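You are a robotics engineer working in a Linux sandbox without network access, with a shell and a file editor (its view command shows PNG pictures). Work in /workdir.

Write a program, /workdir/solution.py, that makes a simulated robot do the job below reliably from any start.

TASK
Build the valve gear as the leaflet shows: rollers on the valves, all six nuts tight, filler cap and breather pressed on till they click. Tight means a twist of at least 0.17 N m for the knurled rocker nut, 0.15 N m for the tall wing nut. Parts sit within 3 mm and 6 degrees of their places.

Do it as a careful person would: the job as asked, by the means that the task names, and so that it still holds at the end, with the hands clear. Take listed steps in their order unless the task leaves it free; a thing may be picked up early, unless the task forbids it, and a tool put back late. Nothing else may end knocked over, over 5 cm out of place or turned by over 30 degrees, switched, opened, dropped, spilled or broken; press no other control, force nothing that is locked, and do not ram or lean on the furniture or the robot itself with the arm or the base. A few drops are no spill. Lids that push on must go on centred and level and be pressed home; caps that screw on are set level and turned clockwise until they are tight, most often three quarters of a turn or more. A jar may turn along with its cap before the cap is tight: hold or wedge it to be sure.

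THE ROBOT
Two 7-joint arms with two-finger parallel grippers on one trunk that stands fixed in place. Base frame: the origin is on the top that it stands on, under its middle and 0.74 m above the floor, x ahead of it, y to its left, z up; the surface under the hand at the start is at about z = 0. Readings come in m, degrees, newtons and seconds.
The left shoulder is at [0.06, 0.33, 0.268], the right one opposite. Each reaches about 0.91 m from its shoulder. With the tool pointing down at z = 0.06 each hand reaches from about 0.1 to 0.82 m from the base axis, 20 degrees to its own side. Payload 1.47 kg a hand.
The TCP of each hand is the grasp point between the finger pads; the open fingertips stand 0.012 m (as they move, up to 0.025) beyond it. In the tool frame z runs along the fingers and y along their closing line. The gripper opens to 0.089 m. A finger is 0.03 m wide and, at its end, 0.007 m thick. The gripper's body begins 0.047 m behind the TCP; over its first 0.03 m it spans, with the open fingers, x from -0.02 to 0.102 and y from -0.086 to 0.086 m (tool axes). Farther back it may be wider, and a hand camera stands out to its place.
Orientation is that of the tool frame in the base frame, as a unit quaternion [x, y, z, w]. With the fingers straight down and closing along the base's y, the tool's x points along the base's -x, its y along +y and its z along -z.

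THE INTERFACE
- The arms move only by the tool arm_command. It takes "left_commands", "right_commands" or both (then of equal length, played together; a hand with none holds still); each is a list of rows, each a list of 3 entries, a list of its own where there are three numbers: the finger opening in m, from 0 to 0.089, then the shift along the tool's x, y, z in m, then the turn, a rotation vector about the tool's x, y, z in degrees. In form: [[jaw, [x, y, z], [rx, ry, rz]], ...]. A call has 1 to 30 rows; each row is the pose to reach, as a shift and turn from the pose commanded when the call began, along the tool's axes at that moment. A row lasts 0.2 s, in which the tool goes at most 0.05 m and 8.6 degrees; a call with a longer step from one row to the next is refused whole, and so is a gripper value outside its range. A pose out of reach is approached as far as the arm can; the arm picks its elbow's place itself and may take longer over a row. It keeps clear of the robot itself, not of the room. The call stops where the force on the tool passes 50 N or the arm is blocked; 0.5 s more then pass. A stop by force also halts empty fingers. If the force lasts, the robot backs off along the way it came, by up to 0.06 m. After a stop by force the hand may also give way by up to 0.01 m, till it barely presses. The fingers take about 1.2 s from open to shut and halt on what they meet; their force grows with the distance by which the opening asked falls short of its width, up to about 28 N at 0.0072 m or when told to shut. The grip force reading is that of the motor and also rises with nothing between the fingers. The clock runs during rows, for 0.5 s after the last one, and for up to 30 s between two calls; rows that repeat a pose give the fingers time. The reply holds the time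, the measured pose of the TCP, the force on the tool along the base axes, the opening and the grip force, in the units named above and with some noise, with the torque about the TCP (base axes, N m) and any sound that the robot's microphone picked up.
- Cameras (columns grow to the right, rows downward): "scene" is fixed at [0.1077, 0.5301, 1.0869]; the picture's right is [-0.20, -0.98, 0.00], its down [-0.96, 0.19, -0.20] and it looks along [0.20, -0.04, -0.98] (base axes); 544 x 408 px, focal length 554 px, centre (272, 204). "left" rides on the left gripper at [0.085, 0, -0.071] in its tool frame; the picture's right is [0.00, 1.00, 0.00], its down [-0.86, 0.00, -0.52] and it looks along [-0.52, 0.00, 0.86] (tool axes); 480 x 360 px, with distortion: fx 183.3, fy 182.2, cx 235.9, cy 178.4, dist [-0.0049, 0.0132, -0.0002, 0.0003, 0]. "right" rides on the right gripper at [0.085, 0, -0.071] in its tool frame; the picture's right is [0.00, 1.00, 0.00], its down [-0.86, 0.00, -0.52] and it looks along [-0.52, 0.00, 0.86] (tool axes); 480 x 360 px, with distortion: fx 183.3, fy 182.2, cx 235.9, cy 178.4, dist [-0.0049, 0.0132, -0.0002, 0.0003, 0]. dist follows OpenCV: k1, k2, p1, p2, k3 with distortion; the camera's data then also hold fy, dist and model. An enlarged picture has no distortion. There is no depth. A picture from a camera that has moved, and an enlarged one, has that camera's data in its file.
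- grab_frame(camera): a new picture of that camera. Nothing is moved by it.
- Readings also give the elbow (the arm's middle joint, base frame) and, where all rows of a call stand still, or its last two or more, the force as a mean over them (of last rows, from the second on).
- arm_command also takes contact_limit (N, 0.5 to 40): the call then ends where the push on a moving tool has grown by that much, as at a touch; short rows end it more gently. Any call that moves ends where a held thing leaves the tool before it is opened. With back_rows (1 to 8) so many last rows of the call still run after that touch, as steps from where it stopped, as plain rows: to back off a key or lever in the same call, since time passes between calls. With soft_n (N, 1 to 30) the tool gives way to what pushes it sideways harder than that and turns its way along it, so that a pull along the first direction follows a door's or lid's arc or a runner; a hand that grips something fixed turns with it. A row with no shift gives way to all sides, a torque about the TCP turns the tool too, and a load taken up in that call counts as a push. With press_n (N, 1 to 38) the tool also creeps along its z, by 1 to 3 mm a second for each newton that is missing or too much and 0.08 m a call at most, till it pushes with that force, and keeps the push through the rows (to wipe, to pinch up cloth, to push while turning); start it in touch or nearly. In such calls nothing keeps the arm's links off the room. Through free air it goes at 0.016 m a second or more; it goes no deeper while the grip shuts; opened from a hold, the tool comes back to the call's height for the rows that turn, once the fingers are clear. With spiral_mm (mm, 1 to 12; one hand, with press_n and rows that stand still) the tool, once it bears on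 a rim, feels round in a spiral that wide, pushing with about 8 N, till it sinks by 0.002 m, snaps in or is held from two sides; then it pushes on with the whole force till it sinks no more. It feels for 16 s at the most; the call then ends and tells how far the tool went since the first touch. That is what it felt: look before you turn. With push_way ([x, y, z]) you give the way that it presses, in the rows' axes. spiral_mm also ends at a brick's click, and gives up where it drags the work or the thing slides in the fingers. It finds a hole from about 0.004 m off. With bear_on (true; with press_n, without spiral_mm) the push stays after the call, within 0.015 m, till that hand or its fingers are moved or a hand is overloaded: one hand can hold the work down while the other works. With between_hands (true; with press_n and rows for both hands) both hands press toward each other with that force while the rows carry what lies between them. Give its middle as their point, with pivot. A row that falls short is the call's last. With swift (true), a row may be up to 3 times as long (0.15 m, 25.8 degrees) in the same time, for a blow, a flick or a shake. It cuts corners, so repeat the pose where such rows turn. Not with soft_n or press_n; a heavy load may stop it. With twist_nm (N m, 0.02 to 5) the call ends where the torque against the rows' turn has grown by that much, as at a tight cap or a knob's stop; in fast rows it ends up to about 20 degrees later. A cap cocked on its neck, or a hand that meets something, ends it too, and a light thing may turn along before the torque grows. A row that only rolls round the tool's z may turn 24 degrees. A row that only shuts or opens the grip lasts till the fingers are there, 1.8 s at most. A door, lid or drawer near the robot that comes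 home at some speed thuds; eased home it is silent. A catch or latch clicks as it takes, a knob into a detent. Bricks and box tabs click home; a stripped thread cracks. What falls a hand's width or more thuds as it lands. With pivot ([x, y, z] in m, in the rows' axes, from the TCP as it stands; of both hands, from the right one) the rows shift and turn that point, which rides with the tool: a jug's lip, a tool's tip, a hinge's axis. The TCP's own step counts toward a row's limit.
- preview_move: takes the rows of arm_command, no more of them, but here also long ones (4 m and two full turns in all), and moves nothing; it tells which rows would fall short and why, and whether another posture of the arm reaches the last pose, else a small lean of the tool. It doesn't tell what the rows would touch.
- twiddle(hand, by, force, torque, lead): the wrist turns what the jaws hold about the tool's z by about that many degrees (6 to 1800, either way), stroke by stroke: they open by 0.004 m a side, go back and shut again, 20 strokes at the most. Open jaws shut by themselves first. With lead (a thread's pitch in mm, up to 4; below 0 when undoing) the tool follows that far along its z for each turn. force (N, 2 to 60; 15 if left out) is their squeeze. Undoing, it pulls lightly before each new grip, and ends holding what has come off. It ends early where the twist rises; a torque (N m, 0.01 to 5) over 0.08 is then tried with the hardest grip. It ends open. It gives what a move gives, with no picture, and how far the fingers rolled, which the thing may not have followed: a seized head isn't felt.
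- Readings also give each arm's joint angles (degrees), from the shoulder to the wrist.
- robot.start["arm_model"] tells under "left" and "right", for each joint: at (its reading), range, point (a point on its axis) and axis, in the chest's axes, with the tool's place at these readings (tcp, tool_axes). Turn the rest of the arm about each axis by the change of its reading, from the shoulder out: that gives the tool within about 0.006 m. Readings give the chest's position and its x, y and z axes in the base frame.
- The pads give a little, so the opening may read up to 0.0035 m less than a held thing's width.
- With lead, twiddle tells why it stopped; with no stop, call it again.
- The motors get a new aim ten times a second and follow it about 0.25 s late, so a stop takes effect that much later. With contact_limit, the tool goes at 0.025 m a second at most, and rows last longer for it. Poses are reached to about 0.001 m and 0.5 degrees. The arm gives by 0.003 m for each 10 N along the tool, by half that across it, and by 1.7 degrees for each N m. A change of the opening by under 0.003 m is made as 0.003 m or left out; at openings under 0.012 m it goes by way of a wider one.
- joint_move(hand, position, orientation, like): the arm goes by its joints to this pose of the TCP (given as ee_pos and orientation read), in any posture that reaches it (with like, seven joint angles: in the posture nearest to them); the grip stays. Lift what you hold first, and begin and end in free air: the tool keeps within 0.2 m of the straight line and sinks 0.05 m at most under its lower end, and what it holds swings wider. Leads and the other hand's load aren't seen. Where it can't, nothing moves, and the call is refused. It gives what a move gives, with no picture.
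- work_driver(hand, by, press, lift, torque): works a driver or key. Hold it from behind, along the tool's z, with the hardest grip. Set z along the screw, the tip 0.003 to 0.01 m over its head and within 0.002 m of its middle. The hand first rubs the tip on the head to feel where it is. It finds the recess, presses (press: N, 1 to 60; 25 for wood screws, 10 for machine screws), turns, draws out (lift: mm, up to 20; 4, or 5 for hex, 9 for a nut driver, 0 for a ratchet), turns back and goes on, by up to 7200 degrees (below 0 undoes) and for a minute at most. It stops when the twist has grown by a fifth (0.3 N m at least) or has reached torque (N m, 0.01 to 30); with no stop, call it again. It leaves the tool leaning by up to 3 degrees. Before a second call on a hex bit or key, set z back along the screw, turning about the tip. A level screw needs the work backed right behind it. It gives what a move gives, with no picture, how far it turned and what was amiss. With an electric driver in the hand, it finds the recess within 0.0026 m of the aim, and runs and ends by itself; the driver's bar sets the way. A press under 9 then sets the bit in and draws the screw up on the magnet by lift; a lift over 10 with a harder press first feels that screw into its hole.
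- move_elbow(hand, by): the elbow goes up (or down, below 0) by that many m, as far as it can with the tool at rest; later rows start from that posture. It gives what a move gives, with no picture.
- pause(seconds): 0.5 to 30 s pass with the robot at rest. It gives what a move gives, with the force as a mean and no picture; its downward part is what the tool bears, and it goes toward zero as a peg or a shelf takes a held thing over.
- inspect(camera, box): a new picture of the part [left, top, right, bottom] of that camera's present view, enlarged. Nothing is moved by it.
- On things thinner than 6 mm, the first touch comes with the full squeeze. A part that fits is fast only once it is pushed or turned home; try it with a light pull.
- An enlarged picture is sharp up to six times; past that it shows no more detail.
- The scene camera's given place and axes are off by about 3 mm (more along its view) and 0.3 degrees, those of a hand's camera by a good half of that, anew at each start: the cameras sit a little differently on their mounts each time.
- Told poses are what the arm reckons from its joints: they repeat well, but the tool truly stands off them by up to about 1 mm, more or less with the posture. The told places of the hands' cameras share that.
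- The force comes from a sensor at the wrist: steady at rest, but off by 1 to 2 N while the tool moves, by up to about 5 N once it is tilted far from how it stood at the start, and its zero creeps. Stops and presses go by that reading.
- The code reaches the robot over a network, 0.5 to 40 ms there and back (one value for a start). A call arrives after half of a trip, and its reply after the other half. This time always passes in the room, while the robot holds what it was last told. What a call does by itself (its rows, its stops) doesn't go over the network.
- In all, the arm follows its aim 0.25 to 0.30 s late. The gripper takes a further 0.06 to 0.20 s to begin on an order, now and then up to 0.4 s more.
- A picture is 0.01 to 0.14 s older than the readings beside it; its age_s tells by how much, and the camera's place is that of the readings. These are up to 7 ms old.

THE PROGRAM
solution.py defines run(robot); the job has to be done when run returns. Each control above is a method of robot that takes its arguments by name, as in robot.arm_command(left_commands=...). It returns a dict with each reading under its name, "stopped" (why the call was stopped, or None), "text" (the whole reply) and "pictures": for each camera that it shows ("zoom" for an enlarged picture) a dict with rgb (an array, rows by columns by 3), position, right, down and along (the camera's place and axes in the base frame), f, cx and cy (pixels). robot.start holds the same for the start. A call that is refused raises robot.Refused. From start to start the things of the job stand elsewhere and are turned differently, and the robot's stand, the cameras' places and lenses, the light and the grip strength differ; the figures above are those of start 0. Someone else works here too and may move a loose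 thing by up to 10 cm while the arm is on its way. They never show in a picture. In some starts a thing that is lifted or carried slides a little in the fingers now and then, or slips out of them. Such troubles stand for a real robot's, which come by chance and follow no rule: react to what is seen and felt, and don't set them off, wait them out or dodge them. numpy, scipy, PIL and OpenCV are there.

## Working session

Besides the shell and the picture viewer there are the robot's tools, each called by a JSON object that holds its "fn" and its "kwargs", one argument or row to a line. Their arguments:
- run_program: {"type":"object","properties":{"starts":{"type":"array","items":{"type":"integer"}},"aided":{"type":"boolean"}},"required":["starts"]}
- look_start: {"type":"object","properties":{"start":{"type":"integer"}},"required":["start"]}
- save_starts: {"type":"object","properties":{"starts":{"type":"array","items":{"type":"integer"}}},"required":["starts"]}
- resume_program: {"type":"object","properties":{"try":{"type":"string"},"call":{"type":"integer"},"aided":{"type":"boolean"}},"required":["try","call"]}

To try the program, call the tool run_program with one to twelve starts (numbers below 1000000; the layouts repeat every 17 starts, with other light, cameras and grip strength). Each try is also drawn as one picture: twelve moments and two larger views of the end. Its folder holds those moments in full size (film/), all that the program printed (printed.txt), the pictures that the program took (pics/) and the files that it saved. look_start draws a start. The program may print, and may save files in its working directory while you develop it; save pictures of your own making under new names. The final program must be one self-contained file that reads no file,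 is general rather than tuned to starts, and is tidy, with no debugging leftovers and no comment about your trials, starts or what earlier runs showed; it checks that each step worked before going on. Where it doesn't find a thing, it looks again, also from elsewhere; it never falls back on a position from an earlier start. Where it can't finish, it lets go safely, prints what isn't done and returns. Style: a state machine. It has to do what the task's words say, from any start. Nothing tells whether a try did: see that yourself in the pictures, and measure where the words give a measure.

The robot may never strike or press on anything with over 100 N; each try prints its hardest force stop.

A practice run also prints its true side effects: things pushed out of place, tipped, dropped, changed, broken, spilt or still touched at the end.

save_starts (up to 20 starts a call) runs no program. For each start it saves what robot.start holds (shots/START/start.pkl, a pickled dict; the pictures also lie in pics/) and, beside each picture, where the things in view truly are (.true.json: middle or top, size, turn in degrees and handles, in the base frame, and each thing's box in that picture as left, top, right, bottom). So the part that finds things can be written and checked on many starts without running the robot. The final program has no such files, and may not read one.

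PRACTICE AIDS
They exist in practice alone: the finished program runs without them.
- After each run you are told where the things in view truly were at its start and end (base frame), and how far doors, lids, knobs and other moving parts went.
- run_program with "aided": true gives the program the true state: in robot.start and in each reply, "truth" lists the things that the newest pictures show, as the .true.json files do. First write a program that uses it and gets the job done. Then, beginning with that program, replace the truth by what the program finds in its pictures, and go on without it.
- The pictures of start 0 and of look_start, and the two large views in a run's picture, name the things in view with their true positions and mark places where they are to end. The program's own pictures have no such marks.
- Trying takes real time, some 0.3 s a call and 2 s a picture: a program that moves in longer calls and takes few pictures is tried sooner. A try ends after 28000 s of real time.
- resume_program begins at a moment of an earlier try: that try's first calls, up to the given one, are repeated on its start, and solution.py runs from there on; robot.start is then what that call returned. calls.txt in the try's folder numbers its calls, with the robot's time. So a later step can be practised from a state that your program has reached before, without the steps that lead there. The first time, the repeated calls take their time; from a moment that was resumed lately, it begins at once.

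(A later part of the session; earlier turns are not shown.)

{"fn": "run_program", "kwargs": {
  "starts": [101,102,103,104,105,106,107,108]
}}

```text
start 101: the program ran to its end; ended at 2272 s after 1044 calls; force stops 1, the hardest at 64 N; side effects: none; picture: runs/031_start101/film.png
truly, at the start (base frame, m): pushrod middle [0.326, 0.03, 0.039], turned -90.0 degrees; rocker arm middle [0.211, 0.411, 0.01], turned -6.0 degrees; pushrod middle [0.326, -0.01, 0.039], turned -90.0 degrees; rocker arm middle [0.183, 0.506, 0.01], turned -70.0 degrees; pushrod middle [0.326, -0.05, 0.039], turned -90.0 degrees; rocker arm middle [0.194, 0.158, 0.01], turned -138.0 degrees; pushrod middle [0.326, -0.09, 0.039], turned -90.0 degrees; rocker arm middle [0.13, 0.423, 0.01], turned -166.0 degrees; pushrod guide middle [0.455, 0.211, 0.005], turned -111.0 degrees; pushrod guide middle [0.382, 0.179, 0.005], turned -153.0 degrees; cork gasket middle [0.45, 0.377, 0.014], turned -90.0 degrees; clear rocker cover middle [0.414, 0.028, 0.043], turned -82.0 degrees; knurled rocker nut middle [0.37, 0.394, 0.009], turned -104.0 degrees; knurled rocker nut middle [0.21, 0.228, 0.011], turned 89.0 degrees; knurled rocker nut middle [0.179, 0.252, 0.008], turned -3.0 degrees; knurled rocker nut middle [0.403, 0.234, 0.008], turned 180.0 degrees
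truly, at the end (base frame, m): pushrod middle [0.315, 0.253, 0.049], turned 100.0 degrees; rocker arm middle [0.291, 0.173, 0.088], turned -90.0 degrees; pushrod middle [0.315, 0.212, 0.049], turned -116.0 degrees; rocker arm middle [0.29, 0.253, 0.088], turned -90.0 degrees; pushrod middle [0.315, 0.172, 0.049], turned -72.0 degrees; rocker arm middle [0.291, 0.213, 0.088], turned -90.0 degrees; pushrod middle [0.315, 0.132, 0.049], turned 29.0 degrees; rocker arm middle [0.291, 0.133, 0.088], turned -90.0 degrees; pushrod guide middle [0.315, 0.153, 0.055], turned -90.0 degrees; pushrod guide middle [0.315, 0.232, 0.055], turned -90.0 degrees; cork gasket middle [0.29, 0.193, 0.052], turned 90.0 degrees; clear rocker cover middle [0.289, 0.192, 0.097], turned -90.0 degrees; knurled rocker nut middle [0.29, 0.212, 0.101], turned -99.0 degrees; knurled rocker nut middle [0.29, 0.253, 0.101], turned -24.0 degrees; knurled rocker nut middle [0.29, 0.173, 0.101], turned -31.0 degrees; knurled rocker nut middle [0.29, 0.132, 0.101], turned 153.0 degrees

start 102: the program ran to its end; ended at 1925 s after 762 calls; force stops 0; side effects: none; picture: runs/031_start102/film.png
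truly, at the start (base frame, m): pushrod middle [0.326, 0.331, 0.039], turned -90.0 degrees; rocker arm middle [0.148, 0.518, 0.01], turned 73.0 degrees; pushrod middle [0.326, 0.291, 0.039], turned -90.0 degrees; rocker arm middle [0.169, 0.434, 0.01], turned 106.0 degrees; pushrod middle [0.326, 0.251, 0.039], turned -90.0 degrees; rocker arm middle [0.347, 0.757, 0.018], turned -178.0 degrees; pushrod middle [0.326, 0.211, 0.039], turned -90.0 degrees; rocker arm middle [0.16, 0.661, 0.01], turned -102.0 degrees; pushrod guide middle [0.419, 0.496, 0.005], turned -39.0 degrees; pushrod guide middle [0.485, 0.508, 0.005], turned -98.0 degrees; cork gasket middle [0.45, 0.678, 0.014], turned -90.0 degrees; clear rocker cover middle [0.449, 0.33, 0.043], turned 81.0 degrees; knurled rocker nut middle [0.165, 0.588, 0.008], turned -62.0 degrees; knurled rocker nut middle [0.124, 0.716, 0.008], turned -72.0 degrees; knurled rocker nut middle [0.276, 0.734, 0.012], turned -64.0 degrees; knurled rocker nut middle [0.273, 0.68, 0.012], turned 73.0 degrees
truly, at the end (base frame, m): rocker arm middle [0.29, 0.433, 0.088], turned -90.0 degrees; rocker arm middle [0.291, 0.553, 0.088], turned -90.0 degrees; rocker arm middle [0.29, 0.513, 0.088], turned -90.0 degrees; pushrod middle [0.315, 0.433, 0.049], turned 53.0 degrees; rocker arm middle [0.29, 0.473, 0.088], turned -90.0 degrees; pushrod guide middle [0.316, 0.533, 0.055], turned -90.0 degrees; pushrod guide middle [0.316, 0.453, 0.055], turned 90.0 degrees; cork gasket middle [0.29, 0.492, 0.052], turned -90.0 degrees; clear rocker cover middle [0.29, 0.493, 0.097], turned -90.0 degrees; knurled rocker nut middle [0.29, 0.473, 0.101], turned 2.0 degrees; knurled rocker nut middle [0.29, 0.433, 0.101], turned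 -143.0 degrees; knurled rocker nut middle [0.29, 0.513, 0.101], turned 102.0 degrees; knurled rocker nut middle [0.29, 0.553, 0.101], turned 126.0 degrees; tall wing nut middle [0.29, 0.589, 0.098], turned -100.0 degrees; tall wing nut middle [0.29, 0.397, 0.098], turned -53.0 degrees; oil filler cap middle [0.29, 0.493, 0.14], turned -128.0 degrees

start 103: the program ran to its end; ended at 2180 s after 881 calls; force stops 0; side effects: none; picture: runs/031_start103/film.png
truly, at the start (base frame, m): pushrod middle [0.326, 0.23, 0.039], turned -90.0 degrees; rocker arm middle [0.296, 0.718, 0.01], turned -92.0 degrees; pushrod middle [0.326, 0.19, 0.039], turned -90.0 degrees; rocker arm middle [0.117, 0.477, 0.01], turned -42.0 degrees; pushrod middle [0.326, 0.15, 0.039], turned -90.0 degrees; rocker arm middle [0.273, 0.642, 0.014], turned -26.0 degrees; pushrod middle [0.326, 0.11, 0.039], turned -90.0 degrees; rocker arm middle [0.145, 0.717, 0.01], turned -107.0 degrees; pushrod guide middle [0.135, 0.243, 0.005], turned -96.0 degrees; pushrod guide middle [0.386, 0.439, 0.005], turned 122.0 degrees; cork gasket middle [0.424, 0.613, 0.01], turned -84.0 degrees; clear rocker cover middle [0.448, 0.2, 0.043], turned -87.0 degrees; knurled rocker nut middle [0.054, 0.604, 0.008], turned -79.0 degrees; knurled rocker nut middle [0.42, 0.356, 0.008], turned -93.0 degrees; knurled rocker nut middle [0.164, 0.309, 0.008], turned 62.0 degrees; knurled rocker nut middle [0.183, 0.398, 0.008], turned -103.0 degrees
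truly, at the end (base frame, m): pushrod middle [0.315, 0.453, 0.049], turned -154.0 degrees; rocker arm middle [0.291, 0.412, 0.088], turned -90.0 degrees; pushrod middle [0.315, 0.413, 0.049], turned -169.0 degrees; rocker arm middle [0.29, 0.452, 0.088], turned -90.0 degrees; pushrod middle [0.315, 0.372, 0.049], turned 19.0 degrees; rocker arm middle [0.291, 0.373, 0.088], turned -90.0 degrees; pushrod middle [0.315, 0.332, 0.049], turned 51.0 degrees; rocker arm middle [0.291, 0.333, 0.088], turned -90.0 degrees; pushrod guide middle [0.316, 0.433, 0.055], turned 90.0 degrees; pushrod guide middle [0.316, 0.352, 0.055], turned 90.0 degrees; cork gasket middle [0.291, 0.393, 0.052], turned -90.0 degrees; clear rocker cover middle [0.291, 0.393, 0.097], turned -90.0 degrees; knurled rocker nut middle [0.29, 0.333, 0.101], turned -93.0 degrees; knurled rocker nut middle [0.29, 0.413, 0.101], turned 37.0 degrees; knurled rocker nut middle [0.29, 0.453, 0.101], turned 63.0 degrees; knurled rocker nut middle [0.29, 0.373, 0.101], turned -47.0 degrees

start 104: the program ran to its end; ended at 1984 s after 830 calls; force stops 0; side effects: none; picture: runs/031_start104/film.png
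truly, at the start (base frame, m): pushrod middle [0.276, -0.119, 0.039], turned -90.0 degrees; rocker arm middle [0.277, 0.358, 0.01], turned -94.0 degrees; pushrod middle [0.276, -0.159, 0.039], turned -90.0 degrees; rocker arm middle [0.17, 0.225, 0.013], turned -75.0 degrees; pushrod middle [0.276, -0.199, 0.039], turned -90.0 degrees; rocker arm middle [0.129, -0.033, 0.01], turned -75.0 degrees; pushrod middle [0.276, -0.239, 0.039], turned -90.0 degrees; rocker arm middle [0.098, 0.131, 0.01], turned -65.0 degrees; pushrod guide middle [0.364, 0.035, 0.005], turned 7.0 degrees; pushrod guide middle [0.475, -0.232, 0.005], turned 86.0 degrees; cork gasket middle [0.4, 0.228, 0.014], turned -90.0 degrees; clear rocker cover middle [0.352, -0.117, 0.043], turned 94.0 degrees; knurled rocker nut middle [0.385, 0.079, 0.008], turned -38.0 degrees; knurled rocker nut middle [0.175, 0.277, 0.012], turned 60.0 degrees; knurled rocker nut middle [0.017, 0.099, 0.008], turned 54.0 degrees; knurled rocker nut middle [0.167, 0.335, 0.008], turned -95.0 degrees
truly, at the end (base frame, m): pushrod middle [0.265, 0.103, 0.049], turned 162.0 degrees; rocker arm middle [0.241, 0.063, 0.088], turned -90.0 degrees; pushrod middle [0.265, 0.062, 0.049], turned -9.0 degrees; rocker arm middle [0.24, 0.102, 0.088], turned -90.0 degrees; pushrod middle [0.265, 0.022, 0.049], turned 115.0 degrees; rocker arm middle [0.241, 0.022, 0.088], turned -90.0 degrees; pushrod middle [0.265, -0.017, 0.049], turned -76.0 degrees; rocker arm middle [0.24, -0.018, 0.088], turned -90.0 degrees; pushrod guide middle [0.266, 0.082, 0.055], turned 90.0 degrees; pushrod guide middle [0.265, 0.003, 0.055], turned -90.0 degrees; cork gasket middle [0.241, 0.043, 0.052], turned 90.0 degrees; clear rocker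 cover middle [0.24, 0.042, 0.097], turned -90.0 degrees; knurled rocker nut middle [0.24, -0.017, 0.101], turned -78.0 degrees; knurled rocker nut middle [0.24, 0.023, 0.101], turned 140.0 degrees; knurled rocker nut middle [0.24, 0.103, 0.101], turned -168.0 degrees; knurled rocker nut middle [0.24, 0.063, 0.101], turned -48.0 degrees

start 105: the program ran to its end; ended at 2301 s after 1003 calls; force stops 1, the hardest at 57 N; side effects: none; picture: runs/031_start105/film.png
truly, at the start (base frame, m): pushrod middle [0.326, 0.331, 0.039], turned -90.0 degrees; rocker arm middle [0.281, 0.738, 0.017], turned -81.0 degrees; pushrod middle [0.326, 0.291, 0.039], turned -90.0 degrees; rocker arm middle [0.127, 0.668, 0.01], turned 58.0 degrees; pushrod middle [0.326, 0.251, 0.039], turned -90.0 degrees; rocker arm middle [0.342, 0.618, 0.013], turned -108.0 degrees; pushrod middle [0.326, 0.211, 0.039], turned -90.0 degrees; rocker arm middle [0.156, 0.764, 0.01], turned 42.0 degrees; pushrod guide middle [0.379, 0.499, 0.005], turned -157.0 degrees; pushrod guide middle [0.473, 0.514, 0.005], turned -66.0 degrees; cork gasket middle [0.45, 0.678, 0.014], turned -90.0 degrees; clear rocker cover middle [0.431, 0.335, 0.043], turned -82.0 degrees; knurled rocker nut middle [0.368, 0.549, 0.008], turned -126.0 degrees; knurled rocker nut middle [0.075, 0.567, 0.008], turned -60.0 degrees; knurled rocker nut middle [0.173, 0.511, 0.008], turned -45.0 degrees; knurled rocker nut middle [0.402, 0.815, 0.008], turned -80.0 degrees
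truly, at the end (base frame, m): rocker arm middle [0.29, 0.472, 0.088], turned -90.0 degrees; pushrod middle [0.315, 0.513, 0.049], turned -28.0 degrees; rocker arm middle [0.291, 0.433, 0.088], turned -90.0 degrees; pushrod middle [0.315, 0.473, 0.049], turned 25.0 degrees; rocker arm middle [0.29, 0.513, 0.088], turned -91.0 degrees; pushrod middle [0.315, 0.433, 0.049], turned 59.0 degrees; rocker arm middle [0.29, 0.553, 0.088], turned -90.0 degrees; pushrod guide middle [0.315, 0.453, 0.055], turned -90.0 degrees; pushrod guide middle [0.316, 0.533, 0.055], turned 90.0 degrees; cork gasket middle [0.29, 0.493, 0.052], turned 90.0 degrees; clear rocker cover middle [0.29, 0.493, 0.097], turned -90.0 degrees; knurled rocker nut middle [0.29, 0.473, 0.101], turned -104.0 degrees; knurled rocker nut middle [0.29, 0.433, 0.101], turned -18.0 degrees; knurled rocker nut middle [0.29, 0.513, 0.101], turned -70.0 degrees; knurled rocker nut middle [0.29, 0.553, 0.101], turned -23.0 degrees; tall wing nut middle [0.29, 0.589, 0.098], turned -101.0 degrees

start 106: the program ran to its end; ended at 1129 s after 647 calls; force stops 1, the hardest at 50 N; side effects: none; picture: runs/031_start106/film.png
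truly, at the start (base frame, m): pushrod middle [0.276, 0.281, 0.039], turned -90.0 degrees; rocker arm middle [0.113, 0.696, 0.01], turned 74.0 degrees; pushrod middle [0.276, 0.241, 0.039], turned -90.0 degrees; rocker arm middle [0.191, 0.761, 0.01], turned 86.0 degrees; pushrod middle [0.276, 0.201, 0.039], turned -90.0 degrees; rocker arm middle [0.411, 0.418, 0.011], turned -110.0 degrees; pushrod middle [0.276, 0.161, 0.039], turned -90.0 degrees; rocker arm middle [0.068, 0.502, 0.01], turned 109.0 degrees; pushrod guide middle [0.359, 0.441, 0.005], turned -116.0 degrees; pushrod guide middle [0.437, 0.421, 0.005], turned -117.0 degrees; cork gasket middle [0.392, 0.575, 0.01], turned 79.0 degrees; clear rocker cover middle [0.412, 0.253, 0.043], turned -90.0 degrees; knurled rocker nut middle [0.329, 0.725, 0.011], turned 90.0 degrees; knurled rocker nut middle [0.125, 0.401, 0.008], turned -98.0 degrees; knurled rocker nut middle [0.302, 0.442, 0.008], turned 173.0 degrees; knurled rocker nut middle [0.048, 0.591, 0.008], turned 157.0 degrees
truly, at the end (base frame, m): rocker arm middle [0.113, 0.696, 0.01], turned 74.0 degrees; pushrod middle [0.265, 0.423, 0.049], turned 104.0 degrees; rocker arm middle [0.191, 0.761, 0.01], turned 86.0 degrees; pushrod middle [0.303, 0.34, 0.004], turned -19.0 degrees; rocker arm middle [0.411, 0.418, 0.011], turned -110.0 degrees; pushrod middle [0.265, 0.382, 0.049], turned -139.0 degrees; rocker arm middle [0.068, 0.502, 0.01], turned 109.0 degrees; pushrod guide middle [0.35, 0.393, 0.005], turned -120.0 degrees; pushrod guide middle [0.437, 0.421, 0.005], turned -117.0 degrees; cork gasket middle [0.392, 0.576, 0.01], turned 79.0 degrees; clear rocker cover middle [0.412, 0.253, 0.043], turned -90.0 degrees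; knurled rocker nut middle [0.329, 0.725, 0.011], turned 90.0 degrees; knurled rocker nut middle [0.125, 0.401, 0.008], turned -98.0 degrees; knurled rocker nut middle [0.04, 0.661, 0.008], turned -23.0 degrees; knurled rocker nut middle [0.048, 0.591, 0.008], turned 157.0 degrees; tall wing nut middle [0.204, 0.276, 0.062], turned -90.0 degrees
Not done: pushrod (1), pushrod guide (2), rocker (4), knurled nut (4), gasket (1), cover (1), wing nut (2), breather (1), filler cap (1)

start 107: the program ran to its end; ended at 1523 s after 631 calls; force stops 0; side effects: none; picture: runs/031_start107/film.png
truly, at the start (base frame, m): pushrod middle [0.326, 0.03, 0.039], turned -90.0 degrees; rocker arm middle [0.224, 0.223, 0.013], turned -19.0 degrees; pushrod middle [0.326, -0.01, 0.039], turned -90.0 degrees; rocker arm middle [0.328, 0.435, 0.018], turned -90.0 degrees; pushrod middle [0.326, -0.05, 0.039], turned -90.0 degrees; rocker arm middle [0.116, 0.237, 0.01], turned -57.0 degrees; pushrod middle [0.326, -0.09, 0.039], turned -90.0 degrees; rocker arm middle [0.089, 0.123, 0.01], turned -34.0 degrees; pushrod guide middle [0.461, 0.208, 0.005], turned -2.0 degrees; pushrod guide middle [0.375, 0.238, 0.005], turned 175.0 degrees; cork gasket middle [0.45, 0.377, 0.014], turned -90.0 degrees; clear rocker cover middle [0.439, 0.035, 0.043], turned -91.0 degrees; knurled rocker nut middle [0.276, 0.384, 0.012], turned 23.0 degrees; knurled rocker nut middle [0.366, 0.186, 0.008], turned 67.0 degrees; knurled rocker nut middle [0.181, 0.378, 0.008], turned 175.0 degrees; tall wing nut middle [0.254, 0.025, 0.062], turned -90.0 degrees
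truly, at the end (base frame, m): pushrod middle [0.315, 0.253, 0.049], turned -113.0 degrees; rocker arm middle [0.29, 0.172, 0.088], turned -90.0 degrees; pushrod middle [0.315, 0.212, 0.049], turned 63.0 degrees; rocker arm middle [0.291, 0.252, 0.088], turned -90.0 degrees; pushrod middle [0.354, 0.171, 0.031], turned 108.0 degrees; rocker arm middle [0.29, 0.212, 0.088], turned -90.0 degrees; pushrod middle [0.315, 0.132, 0.049], turned 23.0 degrees; rocker arm middle [0.291, 0.132, 0.088], turned -90.0 degrees; pushrod guide middle [0.315, 0.233, 0.055], turned -90.0 degrees; pushrod guide middle [0.316, 0.152, 0.055], turned -90.0 degrees; cork gasket middle [0.45, 0.377, 0.014], turned -90.0 degrees; clear rocker cover middle [0.439, 0.035, 0.043], turned -91.0 degrees; knurled rocker nut middle [0.29, 0.173, 0.101], turned 79.0 degrees; knurled rocker nut middle [0.366, 0.186, 0.008], turned 67.0 degrees; knurled rocker nut middle [0.29, 0.133, 0.101], turned -62.0 degrees; knurled rocker nut middle [0.29, 0.213, 0.108], turned -157.0 degrees
Not done: knurled nut (2), gasket (1), cover (1), wing nut (2), breather (1), filler cap (1)

start 108: the program ran to its end; ended at 2116 s after 895 calls; force stops 0; side effects: none; picture: runs/031_start108/film.png
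truly, at the start (base frame, m): pushrod middle [0.326, 0.23, 0.039], turned -90.0 degrees; rocker arm middle [0.35, 0.696, 0.013], turned -179.0 degrees; pushrod middle [0.326, 0.19, 0.039], turned -90.0 degrees; rocker arm middle [0.155, 0.692, 0.01], turned -39.0 degrees; pushrod middle [0.326, 0.15, 0.039], turned -90.0 degrees; rocker arm middle [0.134, 0.527, 0.01], turned -136.0 degrees; pushrod middle [0.326, 0.11, 0.039], turned -90.0 degrees; rocker arm middle [0.266, 0.531, 0.012], turned 79.0 degrees; pushrod guide middle [0.187, 0.305, 0.005], turned 141.0 degrees; pushrod guide middle [0.491, 0.419, 0.005], turned 56.0 degrees; cork gasket middle [0.45, 0.577, 0.014], turned -90.0 degrees; clear rocker cover middle [0.426, 0.177, 0.043], turned -76.0 degrees; knurled rocker nut middle [0.333, 0.523, 0.008], turned -83.0 degrees; knurled rocker nut middle [0.141, 0.629, 0.008], turned -49.0 degrees; knurled rocker nut middle [0.267, 0.586, 0.012], turned -87.0 degrees; knurled rocker nut middle [0.365, 0.478, 0.008], turned 90.0 degrees
truly, at the end (base frame, m): rocker arm middle [0.291, 0.373, 0.088], turned -90.0 degrees; pushrod middle [0.315, 0.412, 0.049], turned -25.0 degrees; rocker arm middle [0.291, 0.453, 0.088], turned -90.0 degrees; pushrod middle [0.314, 0.372, 0.049], turned -165.0 degrees; rocker arm middle [0.29, 0.333, 0.088], turned -90.0 degrees; pushrod middle [0.316, 0.333, 0.049], turned 17.0 degrees; rocker arm middle [0.291, 0.413, 0.088], turned -90.0 degrees; pushrod guide middle [0.316, 0.432, 0.055], turned 90.0 degrees; pushrod guide middle [0.315, 0.352, 0.055], turned 90.0 degrees; cork gasket middle [0.29, 0.393, 0.052], turned -90.0 degrees; clear rocker cover middle [0.291, 0.393, 0.097], turned -90.0 degrees; knurled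 rocker nut middle [0.29, 0.412, 0.101], turned -102.0 degrees; knurled rocker nut middle [0.29, 0.333, 0.101], turned -129.0 degrees; knurled rocker nut middle [0.29, 0.453, 0.101], turned 107.0 degrees; knurled rocker nut middle [0.29, 0.373, 0.101], turned 82.0 degrees; tall wing nut middle [0.29, 0.488, 0.098], turned -52.0 degrees
```

```bash
cd /workdir; cat dev/tr.sh; bash dev/tr.sh 031 14 170
```

```text
#!/bin/bash
# troubles of a batch: tr.sh NNN
for d in /workdir/runs/$1_*; do echo "== $(basename $d) $(tail -1 $d/log.txt | cut -c1-40)"; grep -n "TROUBLE" $d/log.txt | awk -F: '{n=$1; $1=""; if ($0==p) c++; else { if (p!="") print f":"p" x"c; p=$0; c=1; f=n}} END {if (p!="") print f":"p" x"c}' | sed 's/TROUBLE //' | cut -c1-${3:-130} | head -${2:-6}; done
== 031_start101 2270 cpu187 FINISH 0 
236: PICK the rocker is no longer where it was x1
393: FIT the arm fell short by 0.029 m  stopped in row 5 (left hand)  the held thing left the tool; the commanded pose is now the measured one x1
430: FIT the arm fell short by 0.121 m  stopped in row 5 (left hand)  the held thing left the tool; the commanded pose is now the measured one x1
489: FASTEN the fingers are caught x1
== 031_start102 1924 cpu146 FINISH 0 
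== 031_start103 2179 cpu162 FINISH 0 
265: PICK the fingers were stopped 0.017 m short of the knurled nut x1
293: FASTEN the knurled nut does not get tight x1
== 031_start104 1982 cpu153 FINISH 0 
== 031_start105 2299 cpu214 FINISH 0 
265: FIT the arm fell short by 0.024 m  stopped in row 7 (left hand)  the held thing left the tool; the commanded pose is now the measured one x1
419: FASTEN the fingers are caught x1
431: PICK the gasket did not come up x1
446: PICK the fingers were stopped 0.009 m short of the gasket x1
== 031_start106 1127 cpu291 FINISH 17 pushrod
69: FIT the arm fell short by 0.085 m  stopped (left hand)  the held thing left the tool; the commanded pose is now the measured one x1
171: PICK the fingers did not close on the pushrod x1
193: PLAN no grasp reaches the pushrod x1
229: IDENTIFY no pushrod is in sight x1
264: PICK the fingers did not close on the pushrod x3
403: PLAN no grasp reaches the pushrod x1
== 031_start107 1492 cpu256 FINISH 8 knurled nut
72: FIT the pushrod does not go home x3
148: LAY_DOWN the arm fell short by 0.108 m  None x1
395: FASTEN the knurled nut does not get tight x1
403: MEASURE the camera cannot be brought there x11
598: SEARCH the camera cannot be brought there x4
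== 031_start108 2114 cpu191 FINISH 0 
222: PICK the rocker is no longer where it was x1
384: FASTEN the fingers are caught x1
394: PICK the fingers were stopped 0.005 m short of the gasket x1
```

```bash
cd /workdir; sed -n 40,200p runs/031_start107/log.txt | cut -c1-230
```

```text
  gripped 0.0076 [0.  0.3 0.4] [ 0.1 -0.1 -0.1]
  true 
  hold 81 <(325.9,-89.0,59.5) yaw 0.4 tilt 0.3 m42 e0.67 t0.37> [-1.  -0.  -0.1] [-0.2 -0.2 -0. ] <(318.2,-102.9,54.2) yaw -1.5 tilt 22.5 m69 e0.66 t0.55> [14.8 -0.2  5.1] [ 0.  22.6  0. ]
113 cpu40 FIT 20 pushrod
  true 
  hold 86 <(314.8,131.9,54.9) yaw 119.4 tilt 0.1 m86 e0.66 t0.95> [-0.6  0.2 -0. ] [ 0.2 -0.2 -0. ] <(341.8,132.4,63.0) yaw 111.5 tilt 48.4 m103 e0.52 t0.96> [26.4 -0.5 -8. ] [ 0.6 48.3 -1. ]
  head <(289.7,192.6,-0.7) yaw -0.2 tilt 0.0 m1417 e0.57 t0.73> [-0.2  0.1 -0.7] error 0.7
  lowered to 0.3 [0.1 0.  0.6] [0.0, 0.01, 0.0] stopped in row 23 (left hand): the force
129 cpu41 FASTEN 20 pushrod
134 cpu41 CHECK 20 pushrod
  check [93] <(314.7,132.9,12.9) yaw 119.5 tilt 0.9 m44 e0.69 t0.99> [-0.1  0.4 -1.6] 
134 cpu41 CHOOSE 19 
134 cpu41 MEASURE 19 pushrod
  examined pushrod [96, 98] <(325.6,-50.0,3.8) yaw -5.8 tilt 0.1 m83 e0.64 t0.96> from (325.4,-48.6,4.5) yaw -0.1 tilt 0.0
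139 cpu41 PLAN 19 pushrod
  plan seat (325.4,-50.1,83.6) yaw -5.8 tilt 0.1v G (0.0,0.0,79.8) yaw 0.0 tilt 0.0v w 0.0078 open 0.02 0.2
139 cpu42 PICK 19 pushrod
  pre-grasp 101 <(326.8,-49.5,3.8) yaw -5.8 tilt 0.1 m46 e0.58 t0.91> [ 1.2  0.5 -0. ]
  gripped 0.008 [0.1 0.4 0.1] [-0.3  0.  -0.3]
  true 
  hold 110 <(327.3,-50.3,59.0) yaw -5.9 tilt 0.4 m68 e0.61 t0.81> [-0.1  0.3  0. ] [-0.4  0.   0. ] <(342.2,-51.5,56.4) yaw -5.8 tilt 20.6 m86 e0.57 t0.83> [14.9 -0.   2.7] [ 0.1 20.5 -0.1]
153 cpu43 FIT 19 pushrod
  true 
  hold 115 <(316.5,172.5,54.5) yaw -0.4 tilt 0.3 m78 e0.61 t0.93> [1.4 0.1 0.1] [-0.1  0.2 -0. ] <(337.6,172.7,54.8) yaw -0.3 tilt 35.4 m92 e0.48 t0.95> [22.6 -0.3 -0.2] [ 0.4 35.3 -0.5]
  head <(289.4,192.4,-0.5) yaw -0.1 tilt 0.1 m1912 e0.57 t0.76> [-0.5 -0.1 -0.5] error 2.1
  lowered to 35.3 [0.1 0.3 0.9] [-0.03, 0.04, 0.0] stopped in row 6 (left hand): the force 
  spiral_mm to 32.9 None [-0.5 -0.9  5.8]
  true 
  hold 122 <(314.2,171.3,54.0) yaw -0.2 tilt 0.2 m61 e0.45 t0.96> [-0.   0.1  0.1] [ 0. -0. -0.] <(349.1,170.7,72.9) yaw -1.0 tilt 59.6 m101 e0.51 t0.95> [ 34.7   0.4 -19.1] [-0.1 59.8  0.2]
  head <(289.2,192.6,-0.5) yaw -0.1 tilt 0.1 m1899 e0.58 t0.76> [-0.7  0.1 -0.4] error 1.2
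  lowered to 33.1 [0.  0.3 0.8] [-0.05, 0.01, 0.0] stopped in row 6 (left hand): the force 
  spiral_mm to 30.7 None [3.  1.6 5.3]
TROUBLE FIT the pushrod does not go home
204 cpu43 RECOVER 19 pushrod
  holding 0.0076  (311.5,170.0,131.8) yaw -0.6 tilt 0.7v
208 cpu43 FIT 19 pushrod
  true 
  hold 130 <(313.0,170.3,91.8) yaw -0.5 tilt 0.1 m68 e0.51 t0.97> [ 0.1 -0.   0.1] [-0.1  0.  -0. ] <(314.3,170.2,85.2) yaw -0.9 tilt 12.0 m105 e0.64 t0.97> [1.4 0.1 6.7] [-0.3 11.9  0.3]
  swing (311.5,170.2,171.6) yaw -0.6 tilt 0.6v [ 50. -32. -16. 154. -10.  57.  41.] -> (316.3,172.7,164.2) yaw 179.8 tilt 0.6v [  31.  -33.   -0.  152.    0.   61. -149.] 1
  true 
  hold 137 <(316.9,172.0,55.3) yaw 179.9 tilt 0.4 m64 e0.57 t0.98> [-1.9 -0.4 -0.5] [ 0.3  0.1 -0. ] <(317.4,171.3,51.4) yaw 179.9 tilt 3.9 m72 e0.62 t0.98> [-2.4 -1.1  3.4] [ 1.3  3.6 -0.1]
  head <(290.3,192.6,-0.4) yaw -0.1 tilt 0.2 m1599 e0.64 t0.89> [ 0.4  0.1 -0.3] error 1.7
  lowered to 31.6 [0.1 0.4 0.9] [-0.03, 0.03, 0.01] stopped in row 8 (left hand): the force 
  spiral_mm to -15.3 None [ 1.5 -0.5  6.6]
245 cpu44 FASTEN 19 pushrod
251 cpu44 CHECK 19 pushrod
  check [145] <(315.6,172.1,14.8) yaw -178.6 tilt 0.8 m10 e0.31 t0.96> [ 0.7 -0.3  0.3] 
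251 cpu44 CHOOSE 18 
251 cpu44 MEASURE 18 pushrod
  examined pushrod [147, 149] <(326.0,-8.9,2.7) yaw -3.6 tilt 0.0 m93 e0.72 t0.96> from (325.5,-8.6,4.5) yaw -0.1 tilt 0.0
256 cpu45 PLAN 18 pushrod
  plan seat (325.9,-8.9,82.4) yaw -153.6 tilt 0.0v G (0.0,-0.0,79.8) yaw -150.0 tilt 0.0v w 0.0078 open 0.02 0.2
256 cpu46 PICK 18 pushrod
  pre-grasp 153 <(325.5,-9.4,2.9) yaw -3.6 tilt 0.0 m61 e0.78 t0.88> [-0.5 -0.5  0.2]
  gripped 0.0076 [0.  0.5 0.2] [-0.2  0.1 -1.1]
  true 
  hold 160 <(327.7,-9.1,58.7) yaw -3.6 tilt 0.3 m58 e0.69 t0.56> [-2.  -0.3 -0.1] [-0.1 -0.2 -0. ] <(321.7,-12.1,69.2) yaw -7.7 tilt 31.5 m76 e0.77 t0.55> [  4.8  -0.4 -10.6] [ 0.1 31.6 -0.1]
269 cpu46 FIT 18 pushrod
  swing (325.5,-9.7,137.3) yaw -153.5 tilt 0.2v [  38.   -0.   14.  133.    0.   47. -102.] -> (316.8,212.2,163.1) yaw -0.0 tilt 0.4v [ 25. -37.   0. 154.  -0.  63.  25.] 1
  true 
  hold 167 <(314.7,212.7,54.6) yaw 149.7 tilt 0.1 m82 e0.62 t0.97> [-0.1  0.2  0.1] [-0. -0.  0.] <(316.4,212.9,51.9) yaw 149.7 tilt 10.4 m102 e0.67 t0.95> [1.6 0.  2.8] [ 0.5 10.4 -0.4]
  head <(289.4,192.5,-0.6) yaw -0.2 tilt 0.1 m2026 e0.55 t0.80> [-0.5 -0.  -0.6] error 0.3
  lowered to -0.8 [-0.4  0.9  3. ] [-0.06, 0.07, 0.0] 
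286 cpu47 FASTEN 18 pushrod
291 cpu47 CHECK 18 pushrod
  check [174] <(315.5,212.4,13.8) yaw 149.8 tilt 0.3 m44 e0.67 t0.97> [ 0.6 -0.1 -0.7] 
291 cpu47 CHOOSE 17 
291 cpu47 MEASURE 17 pushrod
  examined pushrod [176, 178] <(326.4,30.6,4.2) yaw -4.9 tilt 0.1 m82 e0.64 t0.93> from (325.6,31.4,4.5) yaw -0.1 tilt 0.0
296 cpu47 PLAN 17 pushrod
  plan seat (326.4,30.8,84.0) yaw -19.9 tilt 0.1v G (0.0,0.0,79.8) yaw -15.0 tilt 0.0v w 0.0078 open 0.02 0.2
296 cpu49 PICK 17 pushrod
  pre-grasp 181 <(327.3,30.0,4.2) yaw -4.9 tilt 0.1 m62 e0.70 t0.97> [ 0.9 -0.6  0. ]
  gripped 0.0076 [0.2 0.4 0.3] [ 0.  -0.2  0.2]
  true 
  hold 189 <(327.4,29.7,59.2) yaw -4.9 tilt 0.2 m68 e0.59 t0.81> [ 0.2 -0.5  0.2] [ 0.4 -0.   0. ] <(340.4,25.3,59.6) yaw 0.3 tilt 40.2 m74 e0.54 t0.73> [13.9 -0.7 -0.2] [ 0.4 40.2 -0.6]
310 cpu49 FIT 17 pushrod
  true 
  hold 193 <(314.6,252.5,54.7) yaw 15.0 tilt 0.5 m78 e0.60 t0.98> [-0.1  0.1  0. ] [ 0.3 -0.   0. ] <(341.6,253.1,63.8) yaw 22.0 tilt 44.7 m99 e0.50 t0.98> [26.9 -0.5 -9. ] [ 0.7 44.7 -1. ]
  head <(289.3,192.4,-0.3) yaw -0.2 tilt 0.1 m1553 e0.56 t0.78> [-0.6 -0.1 -0.2] error 0.7
  lowered to 35.7 [0.2 0.4 0.7] [0.0, 0.07, 0.0] stopped in row 6 (left hand): the force 
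  spiral_mm to 33.2 None [-0.1  1.9  5.9]
  true 
  hold 200 <(312.1,253.1,52.6) yaw 14.6 tilt 0.2 m74 e0.52 t0.98> [-0.8 -0.3 -0.1] [-0.  0.  0.] <(319.1,252.8,56.6) yaw 16.1 tilt 26.0 m100 e0.61 t0.85> [ 6.2 -0.  -4.1] [-0.5 26.   0.6]
  head <(289.2,192.6,-0.2) yaw -0.1 tilt 0.1 m1488 e0.53 t0.78> [-0.7  0.1 -0.2] error 2.3
  lowered to 33.1 [0.7 0.4 0.8] [-0.04, 0.04, 0.0] stopped in row 6 (left hand): the force 
  spiral_mm to 31.1 None [ 2.1 -0.7  6. ]
TROUBLE FIT the pushrod does not go home
360 cpu50 RECOVER 17 pushrod
  holding 0.0076  (310.8,253.3,131.9) yaw -0.9 tilt 1.1v
364 cpu50 FIT 17 pushrod
  true 
  hold 208 <(308.8,251.5,91.9) yaw 14.2 tilt 0.7 m72 e0.52 t0.96> [-1.3  0.5 -0.4] [-0.4  0.1 -0. ] <(327.8,251.2,111.1) yaw 22.4 tilt 50.0 m103 e0.73 t0.79> [ 17.7   0.8 -19.6] [-0.5 50.   0.8]
  true 
  hold 212 <(314.8,252.6,54.8) yaw 14.8 tilt 0.2 m70 e0.52 t0.97> [-0.   0.2 -0. ] [ 0.1  0.  -0. ] <(324.6,252.2,65.7) yaw 17.1 tilt 32.1 m96 e0.63 t0.80> [  9.8   0.5 -10.9] [-0.5 32.   0.5]
  head <(289.3,192.5,-0.2) yaw -0.2 tilt 0.2 m1578 e0.55 t0.79> [-0.6 -0.  -0.2] error 0.4
  lowered to 31.7 [0.3 0.  0.8] [-0.04, 0.02, 0.01] stopped in row 8 (left hand): the force 
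  spiral_mm to 29.5 None [2.3 2.3 5.6]
  true 
  hold 219 <(314.5,252.6,54.9) yaw 14.9 tilt 0.3 m70 e0.52 t0.97> [-0.2 -0.1 -0. ] [0.1 0.  0. ] <(319.3,252.5,56.7) yaw 16.5 tilt 24.2 m92 e0.56 t0.85> [ 4.6 -0.  -1.8] [-0.2 24.1  0.2]
  head <(289.4,192.6,-0.1) yaw -0.1 tilt 0.1 m1551 e0.53 t0.79> [-0.5  0.1 -0. ] error 0.3
  lowered to 29.5 [0.2 0.4 0. ] [-0.05, 0.02, 0.01] stopped in row 9 (left hand): the force 
  spiral_mm to 27.6 None [2.4 1.1 4.7]
TROUBLE FIT the pushrod does not go home
414 cpu51 RECOVER 17 pushrod
  holding 0.0076  (317.6,254.5,132.0) yaw 0.5 tilt 0.7v
418 cpu51 LAY_DOWN 17 pushrod
  swing (163.2,6.9,202.1) yaw 9.9 tilt 53.2v [ 37.  30.  50. 100. -19. 115. 110.] -> (163.4,7.0,91.9) yaw 9.9 tilt 53.4v [ 76.  21.   3. 101.  -8. 111.  95.] 1
TROUBLE LAY_DOWN the arm fell short by 0.108 m: None
431 cpu51 RECOVER 17 pushrod
  holding 0.0076  (163.4,7.3,200.3) yaw 9.8 tilt 53.4v
432 cpu51 LAY_DOWN 17 pushrod
  swing (163.4,7.3,200.3) yaw 9.8 tilt 53.4v [ 22.  85. 102.  93. -43. 145. 156.] -> (163.6,117.0,91.9) yaw 9.9 tilt 53.4v [ 72.   2.   4. 126. -10. 104.  92.] 1
  laid (158.8,180.9,2.3) yaw 19.5 tilt 54.2 [0.2 0.4 0.3]
447 cpu52 CHOOSE 17 pushrod
447 cpu52 MEASURE 17 pushrod
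  examined pushrod [285, 287] <(170.5,121.9,3.7) yaw -151.3 tilt 90.0 m277 e0.79 t0.91> from (153.1,186.7,3.9) yaw 11.6 tilt 90.0
  swing (169.8,126.8,143.3) yaw 98.1 tilt 6.3v [ 50. -52.   9. 172.  15.  57. 146.] -> (167.4,111.0,139.0) yaw 144.0 tilt 11.0v [  71.  -43.    2.  157.   -9.   70. -140.] 1
  third view 292 <(170.7,121.8,4.8) yaw -53.7 tilt 90.0v m413 e0.80 t0.89>
  swing (222.2,68.6,138.3) yaw 145.1 tilt 10.9v [  67.  -22.   -2.  154.  -14.   52. -140.] -> (238.5,65.8,133.4) yaw 98.4 tilt 14.8v [ 51. -20.  -2. 141.  11.  69. 142.] 1
  examined breather [294, 298] <(203.5,108.3,0.0) yaw 3.6 tilt 0.1 m376 e0.80 t0.98> from (201.7,108.3,3.2) yaw 0.8 tilt 0.3
474 cpu56 PLAN 17 pushrod
  plan move (167.3,127.9,25.6) yaw 118.7 tilt 0.0v G (-20.8,0.0,62.0) yaw -72.9 tilt 90.0 w 0.0078 open 0.02 16.0
474 cpu58 PICK 17 pushrod
  swing (238.5,65.8,133.0) yaw 98.2 tilt 14.5v [ 47. -14.   2. 148.  14.  57. 138.] -> (167.3,127.9,70.6) yaw 118.7 tilt 0.0v [ 29. -58.  28. 160.  24.  76. 157.] 1
  pre-grasp 303 <(136.7,183.4,4.4) yaw -60.7 tilt 90.0 m127 e0.76 t0.86> [-0.9  1.1 -0.3]
  gripped 0.0076 [0.1 0.2 0.3] [ 0.1 -0.1  0.1]
  true 
  hold 311 <(136.7,183.9,59.8) yaw -60.4 tilt 90.0 m106 e0.63 t0.90> [ 0.3 -0.1 -0.1] [-0.   0.  -0.2] <(137.6,182.6,60.9) yaw 118.2 tilt 86.2v m116 e0.69 t0.94> [-1.2 -0.  -1.1] [-0.   3.8  0.1]
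493 cpu59 LAY_DOWN 17 pushrod
  laid (159.5,76.9,4.7) yaw 12.8 tilt 89.9v [0.2 0.4 0.1]
504 cpu59 CHOOSE 17 pushrod
504 cpu59 MEASURE 17 pushrod
  examined pushrod [319, 321] <(159.3,76.9,2.0) yaw -87.1 tilt 89.8 m268 e0.77 t0.89> from (159.5,76.9,3.9) yaw -167.2 tilt 90.0
  third view 323 <(159.0,76.6,0.2) yaw -178.7 tilt 88.5 m388 e0.78 t0.85>
512 cpu61 PLAN 17 pushrod
  plan seat (159.2,9.2,29.8) yaw -89.8 tilt 32.3v G (-24.2,0.0,68.1) yaw 0.0 tilt 56.3v w 0.0078 open 0.02 3.7
512 cpu62 PICK 17 pushrod
  pre-grasp 327 <(159.8,74.3,3.7) yaw -90.2 tilt 88.6 m91 e0.85 t0.88> [ 0.7 -2.4 -0.1]
  gripped 0.0072 [0.2 0.5 0.6] [-0.1  0.3 -0.1]
  true 
  hold 334 <(159.4,73.3,58.8) yaw -83.2 tilt 88.5 m40 e0.70 t0.83> [0.1 0.1 0.1] [-0.   0.1 -0.4] <(159.6,75.9,94.9) yaw 89.7 tilt 52.5v m54 e0.78 t0.70> [-21.4   0.1 -29.1] [ -0.1 -38.9  -0.3]
528 cpu63 FIT 17 pushrod
  swing (159.3,6.2,84.6) yaw -90.4 tilt 32.3v [ 35.  18.  44. 125. -18.  75.   1.] -> (332.0,269.6,152.2) yaw -136.1 tilt 56.3v [ -50.    3.   38.  128.   26.   99. -154.] 1
  true 
  hold 341 <(315.8,253.2,54.4) yaw -135.0 tilt 0.3 m40 e0.64 t0.94> [-0.3  0.3 -0.1] [-0.1 -0.  -0.5] <(341.2,278.1,66.1) yaw -134.7 tilt 35.0 m71 e0.58 t0.89> [-10.5   0.1 -36.2] [ -0.2 -34.8  -0.6]
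  head <(289.3,192.5,0.0) yaw -0.2 tilt 0.2 m1577 e0.65 t0.83> [-0.6 -0.   0.1] error 1.2
  lowered to 2.1 [0.1 0.  0.5] [0.04, -0.03, 0.01] stopped in row 23 (left hand): the force
  spiral_mm to 0.4 None [0.3 0.  0.6]
563 cpu63 FASTEN 17 pushrod
569 cpu64 CHECK 17 pushrod
  check [349] <(315.1,253.2,13.4) yaw -134.5 tilt 0.3 m32 e0.79 t1.00> [ 0.1  0.8 -1. ] 
569 cpu64 CHOOSE 16 
569 cpu64 MEASURE 16 pushrod guide
  examined pushrod guide [351, 353] <(375.1,238.5,0.7) yaw 85.1 tilt 0.0 m510 e0.92 t0.87> from (374.7,237.7,-1.0) yaw 85.7 tilt 1.9
  examined gasket [356, 358] <(449.5,377.8,11.9) yaw -0.1 tilt 0.5 m3117 e0.74 t0.99> from (450.2,377.9,5.1) yaw 179.9 tilt 0.6
580 cpu69 PLAN 16 pushrod guide
  plan seat (375.1,238.5,27.7) yaw -4.9 tilt 0.0v G (0.0,-0.0,27.0) yaw -90.0 tilt 0.0v w 0.016 open 0.028 1.6
580 cpu70 PICK 16 pushrod guide
  pre-grasp 361 <(374.7,238.0,0.0) yaw 85.1 tilt 0.1 m240 e0.95 t0.97> [-0.4 -0.4 -0.6]
  gripped 0.016 [0.1 0.2 0.4] [-0.1 -0.1 -0. ]
```

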